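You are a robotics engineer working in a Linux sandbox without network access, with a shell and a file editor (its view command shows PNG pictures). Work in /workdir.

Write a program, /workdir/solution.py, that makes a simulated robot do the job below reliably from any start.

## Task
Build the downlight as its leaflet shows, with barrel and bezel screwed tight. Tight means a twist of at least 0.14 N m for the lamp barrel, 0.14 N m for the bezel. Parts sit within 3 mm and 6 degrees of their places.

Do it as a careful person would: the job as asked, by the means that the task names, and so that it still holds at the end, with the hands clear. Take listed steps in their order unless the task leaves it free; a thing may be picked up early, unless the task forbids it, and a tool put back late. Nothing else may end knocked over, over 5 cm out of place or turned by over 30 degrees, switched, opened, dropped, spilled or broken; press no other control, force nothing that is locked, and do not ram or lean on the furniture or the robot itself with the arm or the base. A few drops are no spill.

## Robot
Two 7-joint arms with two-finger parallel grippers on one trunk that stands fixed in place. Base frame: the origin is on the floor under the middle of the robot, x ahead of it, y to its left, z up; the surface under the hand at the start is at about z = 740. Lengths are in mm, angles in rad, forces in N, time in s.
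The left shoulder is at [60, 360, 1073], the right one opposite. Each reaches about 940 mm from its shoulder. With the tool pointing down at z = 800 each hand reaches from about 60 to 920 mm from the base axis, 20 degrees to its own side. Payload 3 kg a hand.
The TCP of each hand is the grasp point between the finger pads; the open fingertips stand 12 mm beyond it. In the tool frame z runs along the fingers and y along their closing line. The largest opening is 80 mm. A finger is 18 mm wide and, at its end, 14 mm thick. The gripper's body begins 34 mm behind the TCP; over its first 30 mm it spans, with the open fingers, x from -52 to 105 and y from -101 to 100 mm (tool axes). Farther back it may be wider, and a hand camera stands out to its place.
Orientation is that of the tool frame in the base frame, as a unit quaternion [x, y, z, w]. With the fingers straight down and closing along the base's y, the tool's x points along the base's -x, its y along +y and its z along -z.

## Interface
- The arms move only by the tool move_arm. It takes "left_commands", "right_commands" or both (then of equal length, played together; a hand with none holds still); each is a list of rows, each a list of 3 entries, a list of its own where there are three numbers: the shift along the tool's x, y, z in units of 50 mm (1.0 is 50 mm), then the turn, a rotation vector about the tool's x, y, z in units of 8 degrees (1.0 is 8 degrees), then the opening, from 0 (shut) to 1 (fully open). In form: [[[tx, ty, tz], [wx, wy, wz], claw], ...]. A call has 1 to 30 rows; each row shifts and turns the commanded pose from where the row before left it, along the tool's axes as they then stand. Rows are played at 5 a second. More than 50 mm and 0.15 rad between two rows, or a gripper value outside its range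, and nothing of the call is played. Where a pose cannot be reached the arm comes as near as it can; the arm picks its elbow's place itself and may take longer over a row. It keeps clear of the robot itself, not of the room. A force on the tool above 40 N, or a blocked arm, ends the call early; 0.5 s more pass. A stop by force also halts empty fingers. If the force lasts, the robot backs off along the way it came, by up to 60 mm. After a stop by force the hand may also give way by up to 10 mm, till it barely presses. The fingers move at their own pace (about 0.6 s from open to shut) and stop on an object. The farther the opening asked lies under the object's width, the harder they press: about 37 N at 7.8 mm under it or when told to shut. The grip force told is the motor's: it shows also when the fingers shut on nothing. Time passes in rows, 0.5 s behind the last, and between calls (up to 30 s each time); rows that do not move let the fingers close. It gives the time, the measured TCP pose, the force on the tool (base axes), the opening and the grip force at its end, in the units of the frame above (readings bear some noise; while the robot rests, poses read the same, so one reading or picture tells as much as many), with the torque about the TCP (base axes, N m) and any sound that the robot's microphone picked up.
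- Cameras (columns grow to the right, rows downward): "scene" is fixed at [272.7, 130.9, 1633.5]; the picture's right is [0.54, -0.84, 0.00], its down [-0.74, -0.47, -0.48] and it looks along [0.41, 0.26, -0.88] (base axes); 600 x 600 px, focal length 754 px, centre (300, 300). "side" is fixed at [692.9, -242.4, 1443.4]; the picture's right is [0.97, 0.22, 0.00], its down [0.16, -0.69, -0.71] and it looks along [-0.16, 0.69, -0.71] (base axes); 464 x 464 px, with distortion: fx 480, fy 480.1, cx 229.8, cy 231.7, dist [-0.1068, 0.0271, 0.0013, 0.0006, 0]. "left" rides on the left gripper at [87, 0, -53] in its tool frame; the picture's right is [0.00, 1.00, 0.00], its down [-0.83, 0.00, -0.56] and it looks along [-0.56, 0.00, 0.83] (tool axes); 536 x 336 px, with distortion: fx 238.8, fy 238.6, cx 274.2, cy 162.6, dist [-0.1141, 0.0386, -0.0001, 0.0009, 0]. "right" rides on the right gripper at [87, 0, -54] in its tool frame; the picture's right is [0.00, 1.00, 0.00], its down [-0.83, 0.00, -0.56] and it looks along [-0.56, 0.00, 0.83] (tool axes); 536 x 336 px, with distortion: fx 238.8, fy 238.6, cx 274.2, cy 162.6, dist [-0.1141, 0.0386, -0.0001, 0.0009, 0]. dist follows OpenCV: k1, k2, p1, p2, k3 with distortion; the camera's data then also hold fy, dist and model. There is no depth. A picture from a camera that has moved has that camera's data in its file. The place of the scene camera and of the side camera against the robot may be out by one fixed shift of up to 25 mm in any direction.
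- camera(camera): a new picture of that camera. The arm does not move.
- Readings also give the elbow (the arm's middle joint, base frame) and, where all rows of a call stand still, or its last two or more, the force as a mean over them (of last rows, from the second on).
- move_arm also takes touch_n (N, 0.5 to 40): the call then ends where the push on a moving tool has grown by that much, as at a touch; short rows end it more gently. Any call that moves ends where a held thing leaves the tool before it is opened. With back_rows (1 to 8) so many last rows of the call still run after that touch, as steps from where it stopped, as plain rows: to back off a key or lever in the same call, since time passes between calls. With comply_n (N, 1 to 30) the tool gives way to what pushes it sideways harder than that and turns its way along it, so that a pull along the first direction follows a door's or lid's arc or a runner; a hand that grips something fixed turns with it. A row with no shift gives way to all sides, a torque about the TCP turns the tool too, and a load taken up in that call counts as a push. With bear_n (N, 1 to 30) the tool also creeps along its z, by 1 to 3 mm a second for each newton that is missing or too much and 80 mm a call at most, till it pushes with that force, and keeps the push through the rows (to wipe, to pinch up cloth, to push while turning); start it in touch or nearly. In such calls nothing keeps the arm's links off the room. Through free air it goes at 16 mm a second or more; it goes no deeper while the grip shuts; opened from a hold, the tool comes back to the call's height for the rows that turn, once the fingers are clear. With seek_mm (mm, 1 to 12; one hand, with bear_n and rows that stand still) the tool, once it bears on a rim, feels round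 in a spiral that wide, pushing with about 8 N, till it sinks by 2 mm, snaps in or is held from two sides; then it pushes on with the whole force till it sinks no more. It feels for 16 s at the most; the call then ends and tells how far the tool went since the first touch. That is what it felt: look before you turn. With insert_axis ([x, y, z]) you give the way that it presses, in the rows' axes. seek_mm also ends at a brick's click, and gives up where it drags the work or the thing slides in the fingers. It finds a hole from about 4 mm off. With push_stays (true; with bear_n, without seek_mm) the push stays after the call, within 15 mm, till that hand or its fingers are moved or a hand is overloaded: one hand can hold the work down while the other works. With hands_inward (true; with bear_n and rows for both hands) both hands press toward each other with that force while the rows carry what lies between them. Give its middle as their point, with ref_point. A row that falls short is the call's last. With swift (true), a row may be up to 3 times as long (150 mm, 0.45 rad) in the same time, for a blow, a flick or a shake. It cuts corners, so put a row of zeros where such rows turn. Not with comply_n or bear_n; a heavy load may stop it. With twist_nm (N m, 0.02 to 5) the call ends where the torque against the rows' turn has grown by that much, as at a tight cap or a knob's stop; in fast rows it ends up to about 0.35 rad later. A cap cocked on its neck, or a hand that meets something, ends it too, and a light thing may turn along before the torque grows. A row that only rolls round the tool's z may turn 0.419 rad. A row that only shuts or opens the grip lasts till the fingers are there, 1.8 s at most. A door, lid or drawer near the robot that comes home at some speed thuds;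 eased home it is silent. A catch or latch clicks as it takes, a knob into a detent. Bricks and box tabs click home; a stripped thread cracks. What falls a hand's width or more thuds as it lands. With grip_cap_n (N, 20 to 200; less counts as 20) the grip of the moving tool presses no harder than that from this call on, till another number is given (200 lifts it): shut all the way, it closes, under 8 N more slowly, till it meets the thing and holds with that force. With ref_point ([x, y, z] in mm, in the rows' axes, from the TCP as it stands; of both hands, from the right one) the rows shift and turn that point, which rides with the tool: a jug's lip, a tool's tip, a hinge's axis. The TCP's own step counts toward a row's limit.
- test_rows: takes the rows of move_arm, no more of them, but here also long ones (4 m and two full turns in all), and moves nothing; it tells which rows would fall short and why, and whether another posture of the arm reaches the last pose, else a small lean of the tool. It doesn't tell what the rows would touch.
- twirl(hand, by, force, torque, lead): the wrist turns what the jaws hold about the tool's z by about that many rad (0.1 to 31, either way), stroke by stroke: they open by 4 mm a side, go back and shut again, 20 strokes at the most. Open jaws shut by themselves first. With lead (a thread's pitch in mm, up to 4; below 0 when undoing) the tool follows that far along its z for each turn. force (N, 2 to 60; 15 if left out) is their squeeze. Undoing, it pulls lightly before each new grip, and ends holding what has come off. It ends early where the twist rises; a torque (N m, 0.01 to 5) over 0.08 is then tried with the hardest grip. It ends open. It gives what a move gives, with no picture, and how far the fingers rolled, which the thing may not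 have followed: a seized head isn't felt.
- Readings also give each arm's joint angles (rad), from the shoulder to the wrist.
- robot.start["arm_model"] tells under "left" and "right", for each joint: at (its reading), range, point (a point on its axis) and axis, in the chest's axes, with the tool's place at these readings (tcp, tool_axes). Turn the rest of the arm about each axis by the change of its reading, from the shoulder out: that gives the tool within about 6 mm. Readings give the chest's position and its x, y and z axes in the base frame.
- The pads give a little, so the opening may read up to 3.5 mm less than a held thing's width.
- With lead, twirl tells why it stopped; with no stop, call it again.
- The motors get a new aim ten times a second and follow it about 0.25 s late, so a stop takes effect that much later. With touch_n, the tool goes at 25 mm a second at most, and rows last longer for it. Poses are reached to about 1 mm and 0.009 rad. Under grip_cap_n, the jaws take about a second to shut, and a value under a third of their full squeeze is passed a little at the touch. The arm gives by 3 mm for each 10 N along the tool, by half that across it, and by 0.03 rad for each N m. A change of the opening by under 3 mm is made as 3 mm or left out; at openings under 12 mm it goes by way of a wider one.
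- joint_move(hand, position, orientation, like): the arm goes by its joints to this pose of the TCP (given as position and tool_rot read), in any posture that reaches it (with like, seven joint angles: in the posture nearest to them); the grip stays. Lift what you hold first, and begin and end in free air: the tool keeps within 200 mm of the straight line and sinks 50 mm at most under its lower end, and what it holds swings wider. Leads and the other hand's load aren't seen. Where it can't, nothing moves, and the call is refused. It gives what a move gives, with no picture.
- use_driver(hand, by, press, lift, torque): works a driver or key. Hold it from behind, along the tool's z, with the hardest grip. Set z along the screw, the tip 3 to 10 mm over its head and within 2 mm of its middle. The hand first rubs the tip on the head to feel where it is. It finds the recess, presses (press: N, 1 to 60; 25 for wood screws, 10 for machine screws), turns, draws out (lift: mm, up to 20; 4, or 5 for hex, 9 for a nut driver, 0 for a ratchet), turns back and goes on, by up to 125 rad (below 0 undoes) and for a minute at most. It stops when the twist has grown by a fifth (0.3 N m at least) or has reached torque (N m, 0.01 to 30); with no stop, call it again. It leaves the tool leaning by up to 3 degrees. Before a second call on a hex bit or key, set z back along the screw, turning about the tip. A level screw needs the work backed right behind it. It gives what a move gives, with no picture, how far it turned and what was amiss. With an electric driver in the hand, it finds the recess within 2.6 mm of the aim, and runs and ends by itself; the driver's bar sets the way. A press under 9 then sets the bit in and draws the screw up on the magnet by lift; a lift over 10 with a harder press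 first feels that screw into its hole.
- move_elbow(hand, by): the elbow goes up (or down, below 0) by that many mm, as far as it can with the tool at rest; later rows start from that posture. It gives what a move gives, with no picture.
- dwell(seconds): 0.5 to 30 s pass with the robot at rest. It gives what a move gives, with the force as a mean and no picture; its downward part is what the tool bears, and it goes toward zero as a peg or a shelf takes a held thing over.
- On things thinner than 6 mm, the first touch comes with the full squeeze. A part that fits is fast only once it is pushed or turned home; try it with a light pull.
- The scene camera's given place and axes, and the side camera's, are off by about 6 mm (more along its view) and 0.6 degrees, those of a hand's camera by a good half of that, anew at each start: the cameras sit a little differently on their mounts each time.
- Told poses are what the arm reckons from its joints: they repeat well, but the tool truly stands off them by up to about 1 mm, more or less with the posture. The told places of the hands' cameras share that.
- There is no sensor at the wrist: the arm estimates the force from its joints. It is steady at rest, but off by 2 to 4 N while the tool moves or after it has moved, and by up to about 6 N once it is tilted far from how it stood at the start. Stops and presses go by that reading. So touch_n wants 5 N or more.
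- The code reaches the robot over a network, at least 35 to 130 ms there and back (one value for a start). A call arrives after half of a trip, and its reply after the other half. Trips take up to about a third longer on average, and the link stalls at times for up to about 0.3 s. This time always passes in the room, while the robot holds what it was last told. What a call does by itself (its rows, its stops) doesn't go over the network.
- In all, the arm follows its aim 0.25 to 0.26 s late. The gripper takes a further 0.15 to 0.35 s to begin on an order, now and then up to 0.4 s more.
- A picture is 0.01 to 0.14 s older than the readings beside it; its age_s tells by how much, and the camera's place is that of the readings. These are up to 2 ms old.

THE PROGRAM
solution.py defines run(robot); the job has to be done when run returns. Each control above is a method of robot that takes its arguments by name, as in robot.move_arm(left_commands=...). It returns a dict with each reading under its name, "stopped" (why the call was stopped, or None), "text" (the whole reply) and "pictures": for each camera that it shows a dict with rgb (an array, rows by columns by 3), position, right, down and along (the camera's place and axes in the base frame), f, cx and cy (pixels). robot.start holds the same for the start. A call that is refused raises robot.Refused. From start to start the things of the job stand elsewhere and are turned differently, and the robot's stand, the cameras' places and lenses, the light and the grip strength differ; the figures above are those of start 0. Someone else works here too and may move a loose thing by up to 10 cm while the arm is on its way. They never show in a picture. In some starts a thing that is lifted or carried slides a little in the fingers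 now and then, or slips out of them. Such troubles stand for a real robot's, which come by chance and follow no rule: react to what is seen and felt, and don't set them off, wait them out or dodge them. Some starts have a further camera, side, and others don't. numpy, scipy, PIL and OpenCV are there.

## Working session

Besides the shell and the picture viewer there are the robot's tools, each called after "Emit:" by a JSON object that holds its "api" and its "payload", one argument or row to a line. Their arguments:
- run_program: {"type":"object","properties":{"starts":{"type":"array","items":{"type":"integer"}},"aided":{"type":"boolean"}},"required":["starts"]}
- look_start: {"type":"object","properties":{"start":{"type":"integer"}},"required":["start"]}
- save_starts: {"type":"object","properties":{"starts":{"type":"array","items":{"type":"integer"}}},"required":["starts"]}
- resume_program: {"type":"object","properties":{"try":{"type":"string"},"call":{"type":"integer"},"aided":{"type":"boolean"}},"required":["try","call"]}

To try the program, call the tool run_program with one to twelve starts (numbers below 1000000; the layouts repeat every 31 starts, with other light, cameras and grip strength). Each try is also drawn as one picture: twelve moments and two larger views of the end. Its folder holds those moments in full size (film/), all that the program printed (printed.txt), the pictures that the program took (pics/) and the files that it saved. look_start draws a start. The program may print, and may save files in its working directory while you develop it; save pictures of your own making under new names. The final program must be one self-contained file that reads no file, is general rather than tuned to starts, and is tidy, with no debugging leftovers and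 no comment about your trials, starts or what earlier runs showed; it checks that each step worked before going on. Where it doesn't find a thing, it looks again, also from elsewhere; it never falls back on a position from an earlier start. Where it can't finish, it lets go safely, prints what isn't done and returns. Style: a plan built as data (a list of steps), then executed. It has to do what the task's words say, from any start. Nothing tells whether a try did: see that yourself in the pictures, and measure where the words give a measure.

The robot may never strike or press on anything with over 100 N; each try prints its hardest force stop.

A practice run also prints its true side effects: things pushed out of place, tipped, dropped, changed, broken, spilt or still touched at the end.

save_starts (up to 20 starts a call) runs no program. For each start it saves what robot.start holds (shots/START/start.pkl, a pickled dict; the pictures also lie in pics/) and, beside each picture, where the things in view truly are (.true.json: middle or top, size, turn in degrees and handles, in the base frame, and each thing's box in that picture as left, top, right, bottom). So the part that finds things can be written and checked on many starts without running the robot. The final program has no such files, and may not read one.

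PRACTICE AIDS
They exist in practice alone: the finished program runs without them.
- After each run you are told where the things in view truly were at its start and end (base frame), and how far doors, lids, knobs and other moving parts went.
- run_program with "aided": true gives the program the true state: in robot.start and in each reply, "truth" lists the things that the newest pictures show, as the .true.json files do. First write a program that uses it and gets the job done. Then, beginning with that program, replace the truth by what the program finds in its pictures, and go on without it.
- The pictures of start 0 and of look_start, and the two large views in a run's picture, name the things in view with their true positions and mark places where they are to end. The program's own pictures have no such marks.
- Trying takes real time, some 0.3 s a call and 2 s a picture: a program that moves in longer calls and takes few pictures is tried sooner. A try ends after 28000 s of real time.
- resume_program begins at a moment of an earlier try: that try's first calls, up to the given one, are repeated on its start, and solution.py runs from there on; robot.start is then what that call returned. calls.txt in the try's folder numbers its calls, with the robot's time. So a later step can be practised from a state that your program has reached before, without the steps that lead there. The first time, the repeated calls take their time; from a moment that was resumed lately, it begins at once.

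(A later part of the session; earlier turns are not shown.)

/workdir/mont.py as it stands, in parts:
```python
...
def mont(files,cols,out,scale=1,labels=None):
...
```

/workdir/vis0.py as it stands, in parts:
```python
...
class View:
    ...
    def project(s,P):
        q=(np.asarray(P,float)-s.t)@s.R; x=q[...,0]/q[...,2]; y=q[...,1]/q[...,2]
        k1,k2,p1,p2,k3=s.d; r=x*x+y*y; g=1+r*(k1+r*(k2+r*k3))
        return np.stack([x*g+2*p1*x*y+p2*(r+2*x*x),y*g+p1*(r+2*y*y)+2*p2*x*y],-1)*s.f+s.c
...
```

Emit:
{"api": "run_program", "payload": {
  "starts": [4,5,6,7,8,9,10,11,12,13,14,15],
  "aided": true
}}

```text
start 4: the program ran to its end; ended at 94 s after 85 calls; force stops 0; side effects: none; picture: runs/022_start4/film.png
truly, at the start (base frame, mm): heat sink middle [341.0, 242.0, 763.0], turned 131.0 degrees; led module middle [527.0, 623.0, 744.0], turned 165.0 degrees; spring clip middle [537.0, 477.0, 754.0], turned -90.0 degrees; spring clip middle [537.0, 554.0, 754.0], turned 90.0 degrees; reflector middle [402.0, 557.0, 750.0], turned 74.0 degrees; frosted lens middle [619.0, 511.0, 746.0], turned 30.0 degrees; lamp barrel middle [587.0, 282.0, 757.0], turned -70.0 degrees; bezel middle [424.0, 391.0, 750.0], turned -156.0 degrees; red plug middle [390.0, 128.0, 746.0], turned 90.0 degrees; green plug middle [442.0, 128.0, 746.0], turned 90.0 degrees; blue plug middle [338.0, 128.0, 746.0], turned 90.0 degrees; yellow plug middle [494.0, 128.0, 746.0], turned 90.0 degrees; clip holder middle [537.0, 516.0, 748.0], turned -90.0 degrees
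truly, at the end (base frame, mm): heat sink middle [341.0, 242.0, 763.0], turned 131.0 degrees; led module middle [527.0, 623.0, 744.0], turned 165.0 degrees; spring clip middle [537.0, 477.0, 754.0], turned -90.0 degrees; spring clip middle [537.0, 554.0, 754.0], turned 90.0 degrees; reflector middle [402.0, 557.0, 750.0], turned 74.0 degrees; frosted lens middle [619.0, 511.0, 746.0], turned 30.0 degrees; lamp barrel middle [587.0, 282.0, 757.0], turned -70.0 degrees; bezel middle [424.0, 391.0, 750.0], turned -156.0 degrees; clip holder middle [537.0, 516.0, 748.0], turned -90.0 degrees; green plug middle [442.0, 128.0, 746.0], turned 90.0 degrees; red plug middle [390.0, 128.0, 746.0], turned 90.0 degrees; yellow plug middle [494.0, 128.0, 746.0], turned 90.0 degrees; blue plug middle [338.0, 128.0, 746.0], turned 90.0 degrees; socket lid middle [622.0, -405.0, 794.0], turned to -0.0 degrees (shut 0.0, open 115.0); brown mailer left inner wall middle [443.0, -427.0, 741.0], turned to 0.0 degrees (shut 90.0, open 0.0); downlight leaflet middle [803.0, 432.0, 873.0], turned -90.0 degrees
truly, parts that move: socket lid turns from 0 (shut) to 115 (open) degrees: -0 at the start, -0 to -0 on the way, -0 at the end; brown mailer left inner wall turns from 90 (shut) to 0 (open) degrees: 0 at the start, 0 to 0 on the way, 0 at the end; brown mailer left wall top turns from 90 (shut) to 0 (open) degrees: 0 at the start, 0 to 0 on the way, 0 at the end; brown mailer left outer wall turns from 90 (shut) to 0 (open) degrees: -0 at the start, -0 to -0 on the way, -0 at the end; brown mailer left back ear turns from 90 (shut) to 0 (open) degrees: 0 at the start, 0 to 0 on the way, 0 at the end

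start 5: the program ran to its end; ended at 79 s after 74 calls; force stops 0; side effects: none; picture: runs/022_start5/film.png
truly, at the start (base frame, mm): heat sink middle [718.0, 216.0, 763.0], turned 11.0 degrees; led module middle [795.0, 222.0, 744.0], turned 16.0 degrees; spring clip middle [666.0, 288.0, 754.0], turned -103.0 degrees; spring clip middle [683.0, 362.0, 754.0], turned 77.0 degrees; reflector middle [549.0, 185.0, 750.0], turned -49.0 degrees; frosted lens middle [522.0, 345.0, 746.0], turned -11.0 degrees; lamp barrel middle [674.0, 138.0, 757.0], turned -15.0 degrees; bezel middle [768.0, 128.0, 750.0], turned 106.0 degrees; blue plug middle [538.0, -22.0, 746.0], turned 90.0 degrees; clip holder middle [675.0, 325.0, 748.0], turned -103.0 degrees; red plug middle [590.0, -22.0, 746.0], turned 90.0 degrees; green plug middle [642.0, -22.0, 746.0], turned 90.0 degrees
truly, at the end (base frame, mm): heat sink middle [718.0, 216.0, 763.0], turned 11.0 degrees; led module middle [754.0, 294.0, 744.0], turned 13.0 degrees; spring clip middle [666.0, 288.0, 754.0], turned -103.0 degrees; spring clip middle [683.0, 362.0, 754.0], turned 77.0 degrees; reflector middle [549.0, 185.0, 750.0], turned -49.0 degrees; frosted lens middle [522.0, 345.0, 746.0], turned -11.0 degrees; lamp barrel middle [674.0, 138.0, 757.0], turned -15.0 degrees; bezel middle [768.0, 128.0, 750.0], turned 106.0 degrees; yellow plug middle [694.0, -22.0, 746.0], turned 90.0 degrees; green plug middle [642.0, -22.0, 746.0], turned 90.0 degrees; clip holder middle [675.0, 325.0, 748.0], turned -103.0 degrees; downlight leaflet middle [1001.0, 243.0, 873.0], turned -96.0 degrees; red plug middle [590.0, -22.0, 746.0], turned 90.0 degrees; blue plug middle [538.0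, -22.0, 746.0], turned 90.0 degrees; wiring chart middle [1057.0, -215.0, 933.0], turned -90.0 degrees

start 6: the program ran to its end; ended at 84 s after 76 calls; force stops 0; side effects: none; picture: runs/022_start6/film.png
truly, at the start (base frame, mm): heat sink middle [659.0, 207.0, 763.0], turned 33.0 degrees; led module middle [583.0, 387.0, 744.0], turned -53.0 degrees; spring clip middle [807.0, 320.0, 754.0], turned -120.0 degrees; spring clip middle [845.0, 387.0, 754.0], turned 60.0 degrees; reflector middle [642.0, 67.0, 750.0], turned 177.0 degrees; frosted lens middle [835.0, 81.0, 746.0], turned -151.0 degrees; lamp barrel middle [707.0, 332.0, 757.0], turned -127.0 degrees; bezel middle [788.0, 164.0, 750.0], turned 170.0 degrees; blue plug middle [588.0, -22.0, 746.0], turned 90.0 degrees; red plug middle [640.0, -22.0, 746.0], turned 90.0 degrees; green plug middle [692.0, -22.0, 746.0], turned 90.0 degrees; yellow plug middle [744.0, -22.0, 746.0], turned 90.0 degrees
truly, at the end (base frame, mm): heat sink middle [659.0, 207.0, 763.0], turned 33.0 degrees; led module middle [583.0, 387.0, 744.0], turned -53.0 degrees; spring clip middle [807.0, 320.0, 754.0], turned -120.0 degrees; spring clip middle [845.0, 387.0, 754.0], turned 60.0 degrees; reflector middle [642.0, 67.0, 750.0], turned 177.0 degrees; frosted lens middle [835.0, 81.0, 746.0], turned -151.0 degrees; lamp barrel middle [707.0, 332.0, 757.0], turned -127.0 degrees; bezel middle [788.0, 164.0, 750.0], turned 170.0 degrees; yellow plug middle [744.0, -22.0, 746.0], turned 90.0 degrees; clip holder middle [826.0, 354.0, 748.0], turned -120.0 degrees; downlight leaflet middle [1021.0, 229.0, 873.0], turned -91.0 degrees; green plug middle [692.0, -22.0, 746.0],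 turned 90.0 degrees; red plug middle [640.0, -22.0, 746.0], turned 90.0 degrees; blue plug middle [588.0, -22.0, 746.0], turned 90.0 degrees

start 7: the program ran to its end; ended at 86 s after 78 calls; force stops 0; side effects: none; picture: runs/022_start7/film.png
truly, at the start (base frame, mm): heat sink middle [511.0, 74.0, 763.0], turned 85.0 degrees; led module middle [783.0, 183.0, 744.0], turned 84.0 degrees; spring clip middle [746.0, 324.0, 754.0], turned -112.0 degrees; spring clip middle [775.0, 394.0, 754.0], turned 68.0 degrees; reflector middle [583.0, 156.0, 750.0], turned 93.0 degrees; frosted lens middle [774.0, 253.0, 746.0], turned -5.0 degrees; lamp barrel middle [616.0, 301.0, 757.0], turned -152.0 degrees; bezel middle [528.0, 442.0, 750.0], turned -101.0 degrees; blue plug middle [488.0, -22.0, 746.0], turned 90.0 degrees; red plug middle [540.0, -22.0, 746.0], turned 90.0 degrees; green plug middle [592.0, -22.0, 746.0], turned 90.0 degrees; yellow plug middle [644.0, -22.0, 746.0], turned 90.0 degrees
truly, at the end (base frame, mm): heat sink middle [511.0, 74.0, 763.0], turned 85.0 degrees; led module middle [783.0, 183.0, 744.0], turned 84.0 degrees; spring clip middle [746.0, 324.0, 754.0], turned -112.0 degrees; spring clip middle [775.0, 394.0, 754.0], turned 68.0 degrees; reflector middle [583.0, 156.0, 750.0], turned 93.0 degrees; frosted lens middle [774.0, 253.0, 746.0], turned -5.0 degrees; lamp barrel middle [616.0, 301.0, 757.0], turned -152.0 degrees; bezel middle [596.0, 497.0, 750.0], turned -105.0 degrees; clip holder middle [761.0, 359.0, 748.0], turned -112.0 degrees

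start 8: the program ran to its end; ended at 86 s after 79 calls; force stops 0; side effects: none; picture: runs/022_start8/film.png
truly, at the start (base frame, mm): heat sink middle [607.0, 96.0, 763.0], turned 169.0 degrees; led module middle [486.0, 74.0, 744.0], turned -103.0 degrees; spring clip middle [521.0, 318.0, 754.0], turned -75.0 degrees; spring clip middle [501.0, 392.0, 754.0], turned 105.0 degrees; reflector middle [529.0, 205.0, 750.0], turned -109.0 degrees; frosted lens middle [302.0, 66.0, 746.0], turned -66.0 degrees; lamp barrel middle [298.0, 309.0, 757.0], turned 128.0 degrees; bezel middle [399.0, 140.0, 750.0], turned -167.0 degrees; yellow plug middle [444.0, -22.0, 746.0], turned 90.0 degrees; green plug middle [392.0, -22.0, 746.0], turned 90.0 degrees; red plug middle [340.0, -22.0, 746.0], turned 90.0 degrees; blue plug middle [288.0, -22.0, 746.0], turned 90.0 degrees; clip holder middle [511.0, 355.0, 748.0], turned -75.0 degrees; wiring chart middle [807.0, -215.0, 933.0], turned -90.0 degrees
truly, at the end (base frame, mm): heat sink middle [607.0, 96.0, 763.0], turned 169.0 degrees; led module middle [486.0, 74.0, 744.0], turned -103.0 degrees; spring clip middle [521.0, 318.0, 754.0], turned -75.0 degrees; spring clip middle [501.0, 392.0, 754.0], turned 105.0 degrees; reflector middle [529.0, 205.0, 750.0], turned -109.0 degrees; frosted lens middle [302.0, 66.0, 746.0], turned -66.0 degrees; lamp barrel middle [298.0, 309.0, 757.0], turned 128.0 degrees; bezel middle [399.0, 140.0, 750.0], turned -167.0 degrees; green plug middle [392.0, -22.0, 746.0], turned 90.0 degrees; yellow plug middle [444.0, -22.0, 746.0], turned 90.0 degrees; red plug middle [340.0, -22.0, 746.0], turned 90.0 degrees; blue plug middle [288.0, -22.0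, 746.0], turned 90.0 degrees; clip holder middle [511.0, 355.0, 748.0], turned -75.0 degrees; downlight leaflet middle [770.0, 287.0, 873.0], turned -86.0 degrees; socket lid middle [572.0, -555.0, 794.0], turned to -0.0 degrees (shut 0.0, open 115.0); red sample socket middle [568.0, -555.0, 768.0], turned -90.0 degrees
truly, parts that move: socket lid turns from 0 (shut) to 115 (open) degrees: -0 at the start, -0 to -0 on the way, -0 at the end

start 9: the program ran to its end; ended at 82 s after 75 calls; force stops 0; side effects: none; picture: runs/022_start9/film.png
truly, at the start (base frame, mm): heat sink middle [634.0, 298.0, 763.0], turned 104.0 degrees; led module middle [503.0, 196.0, 744.0], turned 178.0 degrees; spring clip middle [768.0, 363.0, 754.0], turned -77.0 degrees; spring clip middle [750.0, 438.0, 754.0], turned 103.0 degrees; reflector middle [418.0, 437.0, 750.0], turned -67.0 degrees; frosted lens middle [580.0, 220.0, 746.0], turned -115.0 degrees; lamp barrel middle [578.0, 472.0, 757.0], turned 138.0 degrees; bezel middle [532.0, 111.0, 750.0], turned -170.0 degrees; blue plug middle [438.0, 28.0, 746.0], turned 90.0 degrees; red plug middle [490.0, 28.0, 746.0], turned 90.0 degrees; green plug middle [542.0, 28.0, 746.0], turned 90.0 degrees; yellow plug middle [594.0, 28.0, 746.0], turned 90.0 degrees
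truly, at the end (base frame, mm): heat sink middle [634.0, 298.0, 763.0], turned 104.0 degrees; led module middle [503.0, 196.0, 744.0], turned 178.0 degrees; spring clip middle [768.0, 363.0, 754.0], turned -77.0 degrees; spring clip middle [750.0, 438.0, 754.0], turned 103.0 degrees; reflector middle [418.0, 437.0, 750.0], turned -67.0 degrees; frosted lens middle [580.0, 220.0, 746.0], turned -115.0 degrees; lamp barrel middle [578.0, 472.0, 757.0], turned 138.0 degrees; bezel middle [532.0, 111.0, 750.0], turned -170.0 degrees; green plug middle [542.0, 28.0, 746.0], turned 90.0 degrees; red plug middle [490.0, 28.0, 746.0], turned 90.0 degrees; yellow plug middle [594.0, 28.0, 746.0], turned 90.0 degrees; blue plug middle [438.0, 28.0, 746.0], turned 90.0 degrees; clip holder middle [759.0, 401.0, 748.0], turned -77.0 degrees; downlight leaflet middle [912.0, 286.0, 873.0], turned -89.0 degrees; brown mailer left inner wall middle [543.0, -527.0, 741.0], turned to 0.0 degrees (shut 90.0, open 0.0); brown mailer left wall top middle [543.0, -564.0, 741.0], turned to 0.0 degrees (shut 90.0, open 0.0)
truly, parts that move: brown mailer left inner wall turns from 90 (shut) to 0 (open) degrees: 0 at the start, 0 to 0 on the way, 0 at the end; brown mailer left wall top turns from 90 (shut) to 0 (open) degrees: 0 at the start, 0 to 0 on the way, 0 at the end; socket lid turns from 0 (shut) to 115 (open) degrees: -0 at the start, -0 to -0 on the way, -0 at the end

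start 10: the program ran to its end; ended at 84 s after 79 calls; force stops 0; side effects: none; picture: runs/022_start10/film.png
truly, at the start (base frame, mm): heat sink middle [497.0, 58.0, 763.0], turned 55.0 degrees; led module middle [544.0, 311.0, 744.0], turned -106.0 degrees; spring clip middle [620.0, 336.0, 754.0], turned -100.0 degrees; spring clip middle [634.0, 411.0, 754.0], turned 80.0 degrees; reflector middle [410.0, 251.0, 750.0], turned 79.0 degrees; frosted lens middle [376.0, 466.0, 746.0], turned 139.0 degrees; lamp barrel middle [625.0, 500.0, 757.0], turned -176.0 degrees; bezel middle [564.0, 206.0, 750.0], turned 66.0 degrees; clip holder middle [627.0, 373.0, 748.0], turned -100.0 degrees; blue plug middle [388.0, -22.0, 746.0], turned 90.0 degrees; red plug middle [440.0, -22.0, 746.0], turned 90.0 degrees; green plug middle [492.0, -22.0, 746.0], turned 90.0 degrees; yellow plug middle [544.0, -22.0, 746.0], turned 90.0 degrees
truly, at the end (base frame, mm): heat sink middle [497.0, 58.0, 763.0], turned 55.0 degrees; led module middle [544.0, 311.0, 744.0], turned -106.0 degrees; spring clip middle [620.0, 336.0, 754.0], turned -100.0 degrees; spring clip middle [634.0, 411.0, 754.0], turned 80.0 degrees; reflector middle [410.0, 251.0, 750.0], turned 79.0 degrees; frosted lens middle [376.0, 466.0, 746.0], turned 139.0 degrees; lamp barrel middle [625.0, 500.0, 757.0], turned -176.0 degrees; bezel middle [564.0, 206.0, 750.0], turned 66.0 degrees; clip holder middle [627.0, 373.0, 748.0], turned -100.0 degrees; yellow plug middle [544.0, -22.0, 746.0], turned 90.0 degrees; green plug middle [492.0, -22.0, 746.0], turned 90.0 degrees; red plug middle [440.0, -22.0, 746.0], turned 90.0 degrees; downlight leaflet middle [857.0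, 273.0, 873.0], turned -81.0 degrees; blue plug middle [388.0, -22.0, 746.0], turned 90.0 degrees; brown mailer left inner wall middle [493.0, -577.0, 741.0], turned to 0.0 degrees (shut 90.0, open 0.0); socket lid middle [672.0, -555.0, 794.0], turned to -0.0 degrees (shut 0.0, open 115.0)
truly, parts that move: socket lid turns from 0 (shut) to 115 (open) degrees: -0 at the start, -0 to -0 on the way, -0 at the end; brown mailer left inner wall turns from 90 (shut) to 0 (open) degrees: 0 at the start, 0 to 0 on the way, 0 at the end

start 11: the program ran to its end; ended at 78 s after 77 calls; force stops 0; side effects: none; picture: runs/022_start11/film.png
truly, at the start (base frame, mm): heat sink middle [533.0, 62.0, 763.0], turned -13.0 degrees; led module middle [451.0, 468.0, 744.0], turned 159.0 degrees; spring clip middle [578.0, 409.0, 754.0], turned -116.0 degrees; spring clip middle [612.0, 478.0, 754.0], turned 64.0 degrees; reflector middle [398.0, 229.0, 750.0], turned -160.0 degrees; frosted lens middle [416.0, 311.0, 746.0], turned 179.0 degrees; lamp barrel middle [488.0, 291.0, 757.0], turned -27.0 degrees; bezel middle [585.0, 215.0, 750.0], turned 112.0 degrees; yellow plug middle [544.0, -22.0, 746.0], turned 90.0 degrees; green plug middle [492.0, -22.0, 746.0], turned 90.0 degrees; red plug middle [440.0, -22.0, 746.0], turned 90.0 degrees; downlight leaflet middle [817.0, 286.0, 873.0], turned -93.0 degrees; blue plug middle [388.0, -22.0, 746.0], turned 90.0 degrees; wiring chart middle [907.0, -215.0, 933.0], turned -90.0 degrees; clip holder middle [595.0, 444.0, 748.0], turned -116.0 degrees
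truly, at the end (base frame, mm): heat sink middle [533.0, 62.0, 763.0], turned -13.0 degrees; led module middle [451.0, 468.0, 744.0], turned 159.0 degrees; spring clip middle [578.0, 409.0, 754.0], turned -116.0 degrees; spring clip middle [612.0, 478.0, 754.0], turned 64.0 degrees; reflector middle [398.0, 229.0, 750.0], turned -160.0 degrees; frosted lens middle [416.0, 311.0, 746.0], turned 179.0 degrees; lamp barrel middle [488.0, 291.0, 757.0], turned -27.0 degrees; bezel middle [585.0, 215.0, 750.0], turned 112.0 degrees; downlight leaflet middle [817.0, 286.0, 873.0], turned -93.0 degrees; clip holder middle [595.0, 444.0, 748.0], turned -116.0 degrees; yellow plug middle [544.0, -22.0, 746.0], turned 90.0 degrees; green plug middle [492.0, -22.0, 746.0], turned 90.0 degrees; red plug middle [440.0, -22.0, 746.0], turned 90.0 degrees; blue plug middle [388.0, -22.0, 746.0], turned 90.0 degrees; brown mailer left inner wall middle [493.0, -577.0, 741.0], turned to 0.0 degrees (shut 90.0, open 0.0); socket lid middle [672.0, -555.0, 794.0], turned to -0.0 degrees (shut 0.0, open 115.0)
truly, parts that move: brown mailer left inner wall turns from 90 (shut) to 0 (open) degrees: 0 at the start, 0 to 0 on the way, 0 at the end; socket lid turns from 0 (shut) to 115 (open) degrees: -0 at the start, -0 to -0 on the way, -0 at the end

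start 12: the program ran to its end; ended at 86 s after 75 calls; force stops 0; side effects: none; picture: runs/022_start12/film.png
truly, at the start (base frame, mm): heat sink middle [557.0, 193.0, 763.0], turned 91.0 degrees; led module middle [526.0, 271.0, 744.0], turned -24.0 degrees; spring clip middle [767.0, 304.0, 754.0], turned -87.0 degrees; spring clip middle [764.0, 381.0, 754.0], turned 93.0 degrees; reflector middle [698.0, 156.0, 750.0], turned 63.0 degrees; frosted lens middle [633.0, 274.0, 746.0], turned -128.0 degrees; lamp barrel middle [492.0, 85.0, 757.0], turned 132.0 degrees; bezel middle [652.0, 381.0, 750.0], turned -43.0 degrees; blue plug middle [488.0, -22.0, 746.0], turned 90.0 degrees; red plug middle [540.0, -22.0, 746.0], turned 90.0 degrees; green plug middle [592.0, -22.0, 746.0], turned 90.0 degrees; yellow plug middle [644.0, -22.0, 746.0], turned 90.0 degrees
truly, at the end (base frame, mm): heat sink middle [557.0, 193.0, 763.0], turned 91.0 degrees; led module middle [526.0, 271.0, 744.0], turned -24.0 degrees; spring clip middle [767.0, 304.0, 754.0], turned -87.0 degrees; spring clip middle [764.0, 381.0, 754.0], turned 93.0 degrees; reflector middle [698.0, 156.0, 750.0], turned 63.0 degrees; frosted lens middle [633.0, 274.0, 746.0], turned -128.0 degrees; lamp barrel middle [492.0, 85.0, 757.0], turned 132.0 degrees; bezel middle [652.0, 381.0, 750.0], turned -43.0 degrees; clip holder middle [765.0, 343.0, 748.0], turned -87.0 degrees; downlight leaflet middle [967.0, 290.0, 873.0], turned -103.0 degrees; yellow plug middle [644.0, -22.0, 746.0], turned 90.0 degrees; green plug middle [592.0, -22.0, 746.0], turned 90.0 degrees; red plug middle [540.0, -22.0, 746.0], turned 90.0 degrees; blue plug middle [488.0, -22.0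, 746.0], turned 90.0 degrees

start 13: the program ran to its end; ended at 84 s after 79 calls; force stops 0; side effects: none; picture: runs/022_start13/film.png
truly, at the start (base frame, mm): heat sink middle [668.0, 124.0, 763.0], turned -10.0 degrees; led module middle [555.0, 152.0, 744.0], turned 72.0 degrees; spring clip middle [683.0, 380.0, 754.0], turned -117.0 degrees; spring clip middle [718.0, 448.0, 754.0], turned 63.0 degrees; reflector middle [547.0, 221.0, 750.0], turned 72.0 degrees; frosted lens middle [587.0, 43.0, 746.0], turned -17.0 degrees; lamp barrel middle [689.0, 269.0, 757.0], turned -148.0 degrees; bezel middle [508.0, 314.0, 750.0], turned 3.0 degrees; red plug middle [540.0, -22.0, 746.0], turned 90.0 degrees; blue plug middle [488.0, -22.0, 746.0], turned 90.0 degrees; green plug middle [592.0, -22.0, 746.0], turned 90.0 degrees; yellow plug middle [644.0, -22.0, 746.0], turned 90.0 degrees; clip holder middle [700.0, 414.0, 748.0], turned -117.0 degrees
truly, at the end (base frame, mm): heat sink middle [668.0, 124.0, 763.0], turned -10.0 degrees; led module middle [555.0, 152.0, 744.0], turned 72.0 degrees; spring clip middle [683.0, 380.0, 754.0], turned -117.0 degrees; spring clip middle [718.0, 448.0, 754.0], turned 63.0 degrees; reflector middle [547.0, 221.0, 750.0], turned 72.0 degrees; frosted lens middle [587.0, 43.0, 746.0], turned -17.0 degrees; lamp barrel middle [689.0, 269.0, 757.0], turned -148.0 degrees; bezel middle [508.0, 314.0, 750.0], turned 3.0 degrees; clip holder middle [700.0, 414.0, 748.0], turned -117.0 degrees; blue plug middle [488.0, -22.0, 746.0], turned 90.0 degrees; red plug middle [540.0, -22.0, 746.0], turned 90.0 degrees; green plug middle [592.0, -22.0, 746.0], turned 90.0 degrees; yellow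 plug middle [644.0, -22.0, 746.0], turned 90.0 degrees; downlight leaflet middle [908.0, 279.0, 873.0], turned -87.0 degrees

start 14: the program ran to its end; ended at 84 s after 80 calls; force stops 1, the hardest at 40 N; side effects: none; picture: runs/022_start14/film.png
truly, at the start (base frame, mm): heat sink middle [519.0, 344.0, 763.0], turned 24.0 degrees; led module middle [412.0, 342.0, 744.0], turned -138.0 degrees; spring clip middle [633.0, 328.0, 754.0], turned -104.0 degrees; spring clip middle [652.0, 402.0, 754.0], turned 76.0 degrees; reflector middle [538.0, 247.0, 750.0], turned 126.0 degrees; frosted lens middle [628.0, 252.0, 746.0], turned -111.0 degrees; lamp barrel middle [456.0, 455.0, 757.0], turned 115.0 degrees; bezel middle [657.0, 66.0, 750.0], turned 107.0 degrees; blue plug middle [388.0, -22.0, 746.0], turned 90.0 degrees; red plug middle [440.0, -22.0, 746.0], turned 90.0 degrees; green plug middle [492.0, -22.0, 746.0], turned 90.0 degrees; yellow plug middle [544.0, -22.0, 746.0], turned 90.0 degrees
truly, at the end (base frame, mm): heat sink middle [519.0, 344.0, 763.0], turned 24.0 degrees; led module middle [412.0, 342.0, 744.0], turned -138.0 degrees; spring clip middle [633.0, 328.0, 754.0], turned -104.0 degrees; spring clip middle [652.0, 402.0, 754.0], turned 76.0 degrees; reflector middle [538.0, 247.0, 750.0], turned 126.0 degrees; frosted lens middle [628.0, 252.0, 746.0], turned -111.0 degrees; lamp barrel middle [456.0, 455.0, 757.0], turned 115.0 degrees; bezel middle [657.0, 66.0, 750.0], turned 107.0 degrees; yellow plug middle [544.0, -22.0, 746.0], turned 90.0 degrees; green plug middle [492.0, -22.0, 746.0], turned 90.0 degrees; downlight leaflet middle [837.0, 254.0, 873.0], turned -97.0 degrees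; red plug middle [440.0, -22.0, 746.0], turned 90.0 degrees; blue plug middle [388.0, -22.0, 746.0], turned 90.0 degrees; clip holder middle [642.0, 365.0, 748.0], turned -104.0 degrees; wiring chart middle [907.0, -215.0, 933.0], turned -90.0 degrees; brown mailer left inner wall middle [493.0, -577.0, 741.0], turned to 0.0 degrees (shut 90.0, open 0.0)
truly, parts that move: socket lid turns from 0 (shut) to 115 (open) degrees: -0 at the start, -0 to -0 on the way, -0 at the end; brown mailer left inner wall turns from 90 (shut) to 0 (open) degrees: 0 at the start, 0 to 0 on the way, 0 at the end

start 15: the program ran to its end; ended at 84 s after 76 calls; force stops 0; side effects: none; picture: runs/022_start15/film.png
truly, at the start (base frame, mm): heat sink middle [502.0, 373.0, 763.0], turned -75.0 degrees; led module middle [669.0, 225.0, 744.0], turned 150.0 degrees; spring clip middle [636.0, 303.0, 754.0], turned -114.0 degrees; spring clip middle [668.0, 373.0, 754.0], turned 66.0 degrees; reflector middle [493.0, 220.0, 750.0], turned 113.0 degrees; frosted lens middle [562.0, 165.0, 746.0], turned -9.0 degrees; lamp barrel middle [610.0, 456.0, 757.0], turned -129.0 degrees; bezel middle [418.0, 121.0, 750.0], turned -94.0 degrees; yellow plug middle [544.0, -22.0, 746.0], turned 90.0 degrees; green plug middle [492.0, -22.0, 746.0], turned 90.0 degrees; red plug middle [440.0, -22.0, 746.0], turned 90.0 degrees; blue plug middle [388.0, -22.0, 746.0], turned 90.0 degrees; downlight leaflet middle [822.0, 229.0, 873.0], turned -86.0 degrees; clip holder middle [652.0, 338.0, 748.0], turned -114.0 degrees; wiring chart middle [907.0, -215.0, 933.0], turned -90.0 degrees
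truly, at the end (base frame, mm): heat sink middle [502.0, 373.0, 763.0], turned -75.0 degrees; led module middle [669.0, 225.0, 744.0], turned 150.0 degrees; spring clip middle [636.0, 303.0, 754.0], turned -114.0 degrees; spring clip middle [668.0, 373.0, 754.0], turned 66.0 degrees; reflector middle [493.0, 220.0, 750.0], turned 113.0 degrees; frosted lens middle [562.0, 165.0, 746.0], turned -9.0 degrees; lamp barrel middle [610.0, 456.0, 757.0], turned -129.0 degrees; bezel middle [418.0, 121.0, 750.0], turned -94.0 degrees; red plug middle [440.0, -22.0, 746.0], turned 90.0 degrees; blue plug middle [388.0, -22.0, 746.0], turned 90.0 degrees; green plug middle [492.0, -22.0, 746.0], turned 90.0 degrees; yellow plug middle [544.0, -22.0, 746.0], turned 90.0 degrees; clip holder middle [652.0, 338.0, 748.0], turned -114.0 degrees; downlight leaflet middle [822.0, 229.0, 873.0], turned -86.0 degrees; brown mailer left inner wall middle [493.0, -577.0, 741.0], turned to 0.0 degrees (shut 90.0, open 0.0); socket lid middle [672.0, -555.0, 794.0], turned to -0.0 degrees (shut 0.0, open 115.0)
truly, parts that move: brown mailer left inner wall turns from 90 (shut) to 0 (open) degrees: 0 at the start, 0 to 0 on the way, 0 at the end; socket lid turns from 0 (shut) to 115 (open) degrees: -0 at the start, -0 to -0 on the way, -0 at the end
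```

```bash
cd /workdir; grep -h "plan\|FAIL\|NOWAY" runs/022_start14/out.txt; tail -5 runs/022_start14/calls.txt; cat > data.py <<'EOF'
import pickle,glob,cv2,numpy as np
def load(k):
    f=sorted(glob.glob(f'/workdir/runs/02[1-3]_start{k}/log.pkl'))[-1]; L=pickle.load(open(f,'rb'))
    for e in L['log']: e['pic']['rgb']=cv2.imdecode(e['pic']['rgb'],1)
    return L
def bgr(e): return e['pic']['rgb'][:,:,::-1].copy()
EOF
python3 -c "
from data import *; from mont import mont
mont([bgr(load(k)['log'][0]) for k in range(16)],3,'pics/a.png',1,list(range(16)))
"
```

```text
heat sink [519.0, 344.0, 763.0] plan [-15.    0.   -0.5] gap 25.0
led module [412.0, 342.0, 744.0] plan [15.   0.  -0.5] gap 25.0
spring clip [633.0, 328.0, 754.0] plan [76.   0.  -0.5] gap 12.0
spring clip [652.0, 402.0, 754.0] plan [76.   0.  -0.5] gap 25.0
reflector [538.0, 247.0, 750.0] plan [-45.    0.   -0.5] gap 25.0
frosted lens [628.0, 252.0, 746.0] plan [-75.    0.   -0.5] gap 23.2
lamp barrel [456.0, 455.0, 757.0] plan [75.   0.  -0.5] gap 25.0
bezel [657.0, 66.0, 750.0] plan [ 0.   0.  -0.5] gap 25.0
76 81.4 s joint_move
77 81.5 s camera
78 82.7 s move_arm
79 82.7 s camera
80 83.7 s move_arm
```

View /workdir/pics/a.png

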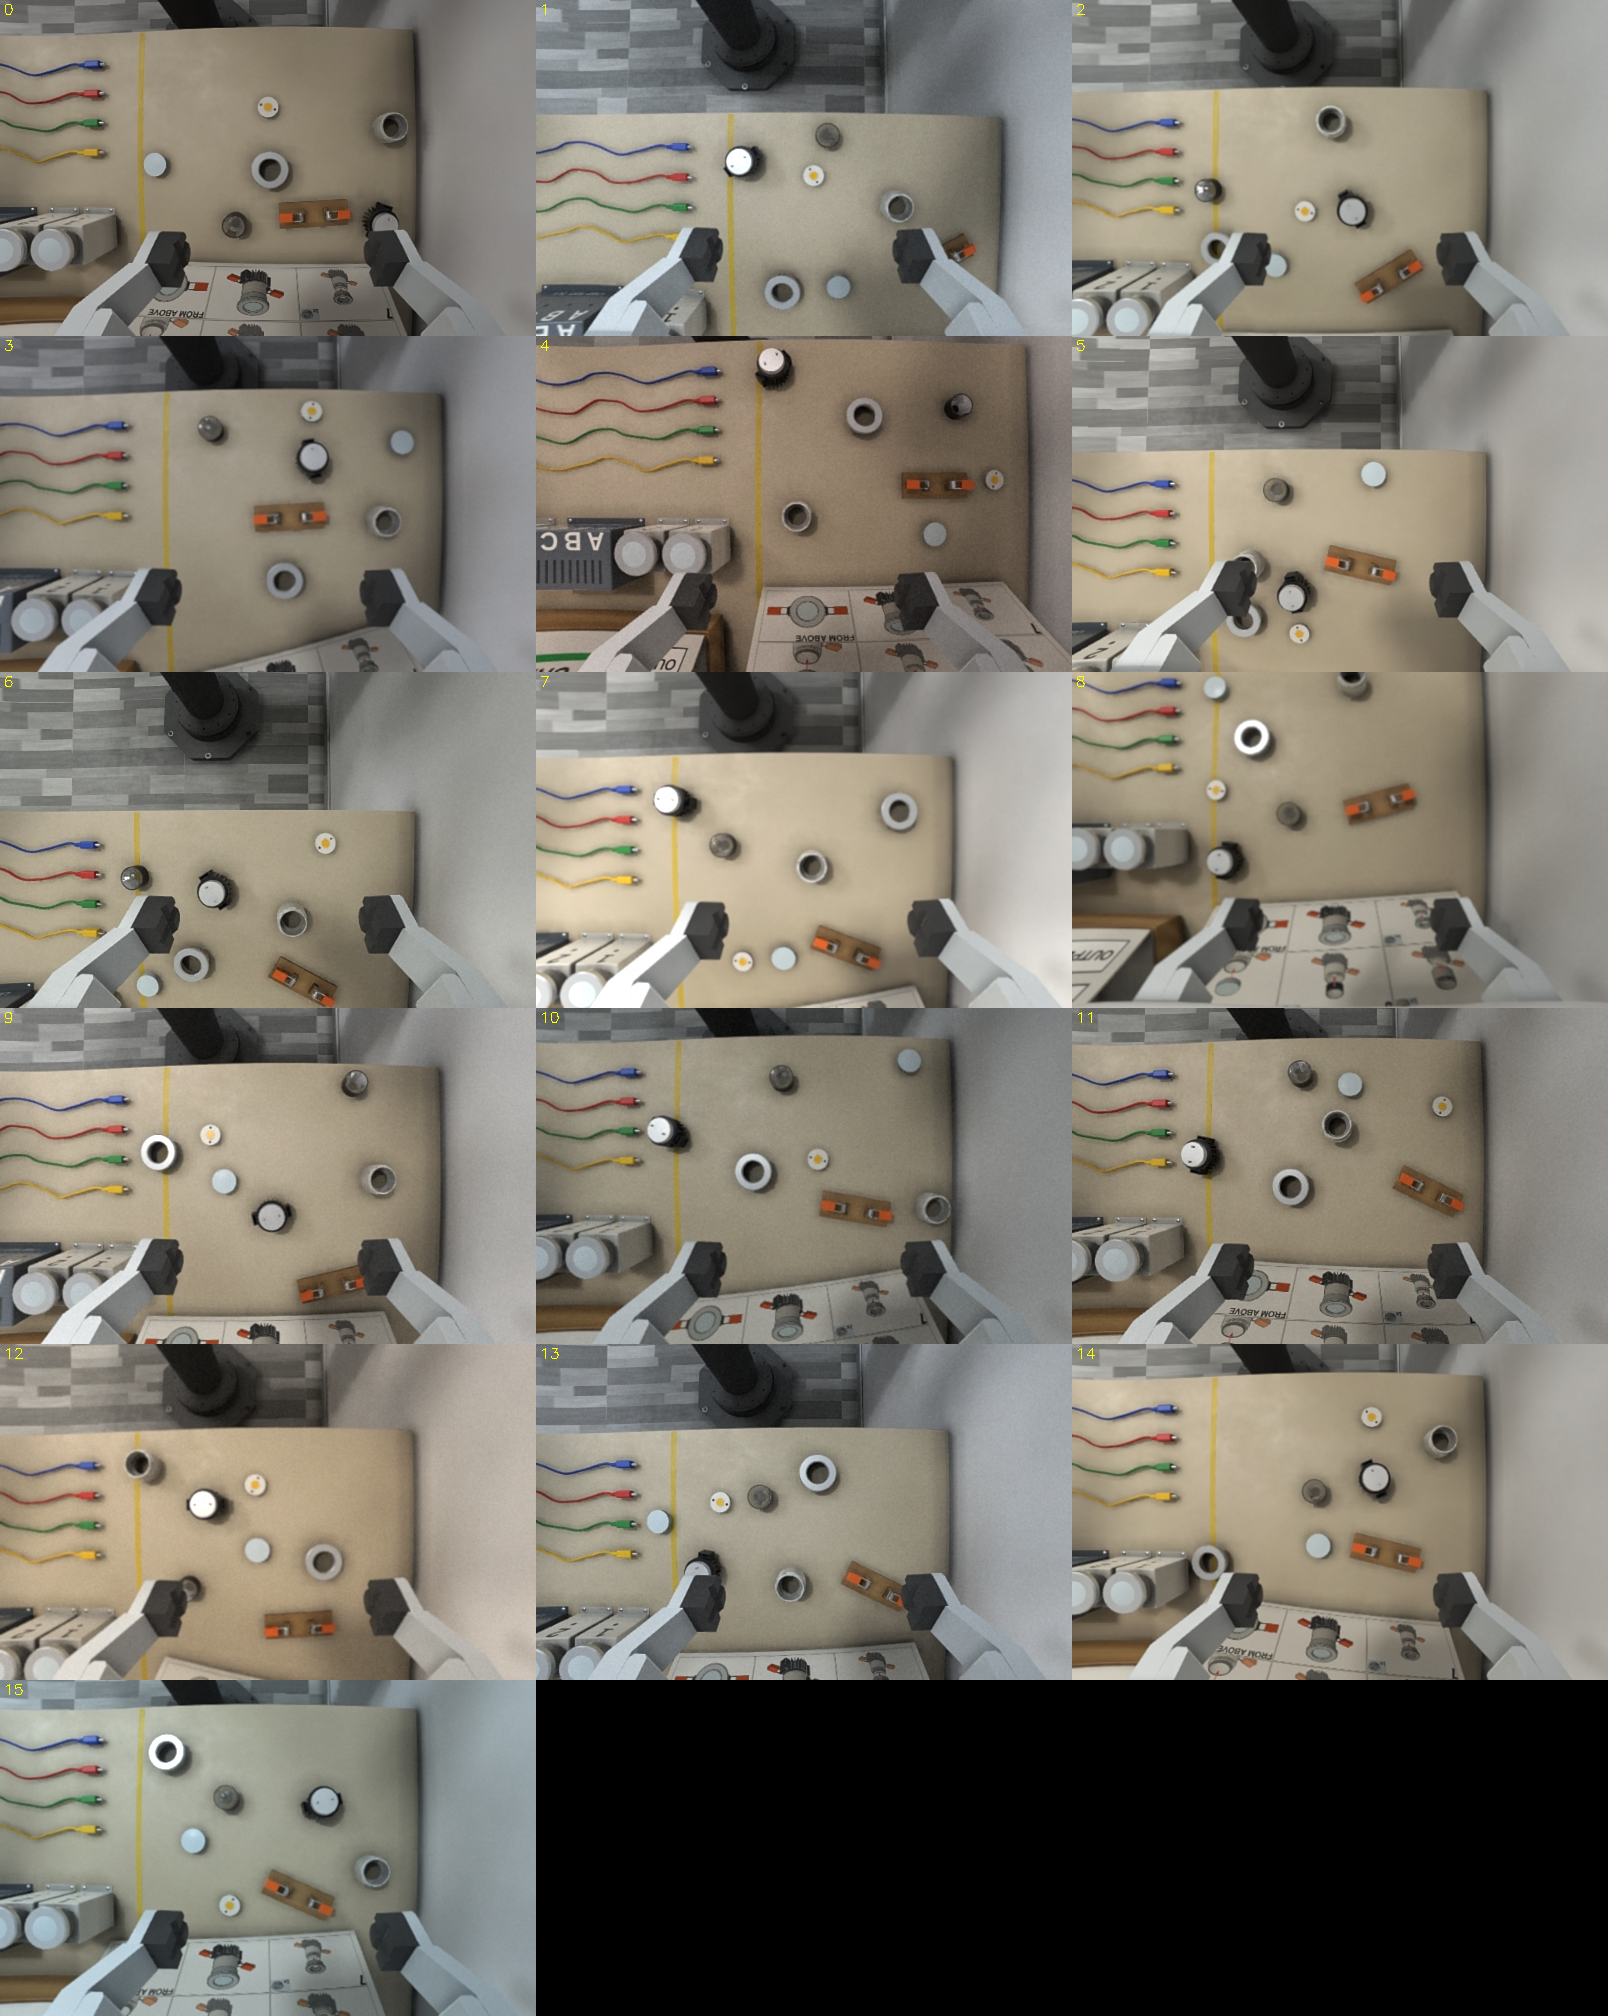

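```bash
cd /workdir; cat > t7.py <<'EOF'
from data import *; from mont import mont; from vis0 import *
N={'heat sink':40,'led module':7.5,'spring clip':23,'reflector':20,'frosted lens':12,'lamp barrel':34,'bezel':21}
ims=[]
for k in (0,1,4,5,7,8,9,12):
    L=load(k)
    for tag in('hi','lo'):
      for n,z in N.items():
        es=[e for e in L['log'] if e['label']==n+' '+tag]
        if not es: ims.append(np.zeros((10,10,3),np.uint8)); continue
        e=es[0]; v=View(e['pic']); uv=v.project(np.r_[e['pos'][:2],740+z-8]); h=45 if tag=='hi' else 70
        ims.append(cv2.resize(cv2.getRectSubPix(bgr(e),(2*h,2*h),tuple(uv)),(135,135),interpolation=cv2.INTER_CUBIC))
mont(ims,14,'pics/a.png')
EOF
python3 t7.py
```

```text
(no output)
```

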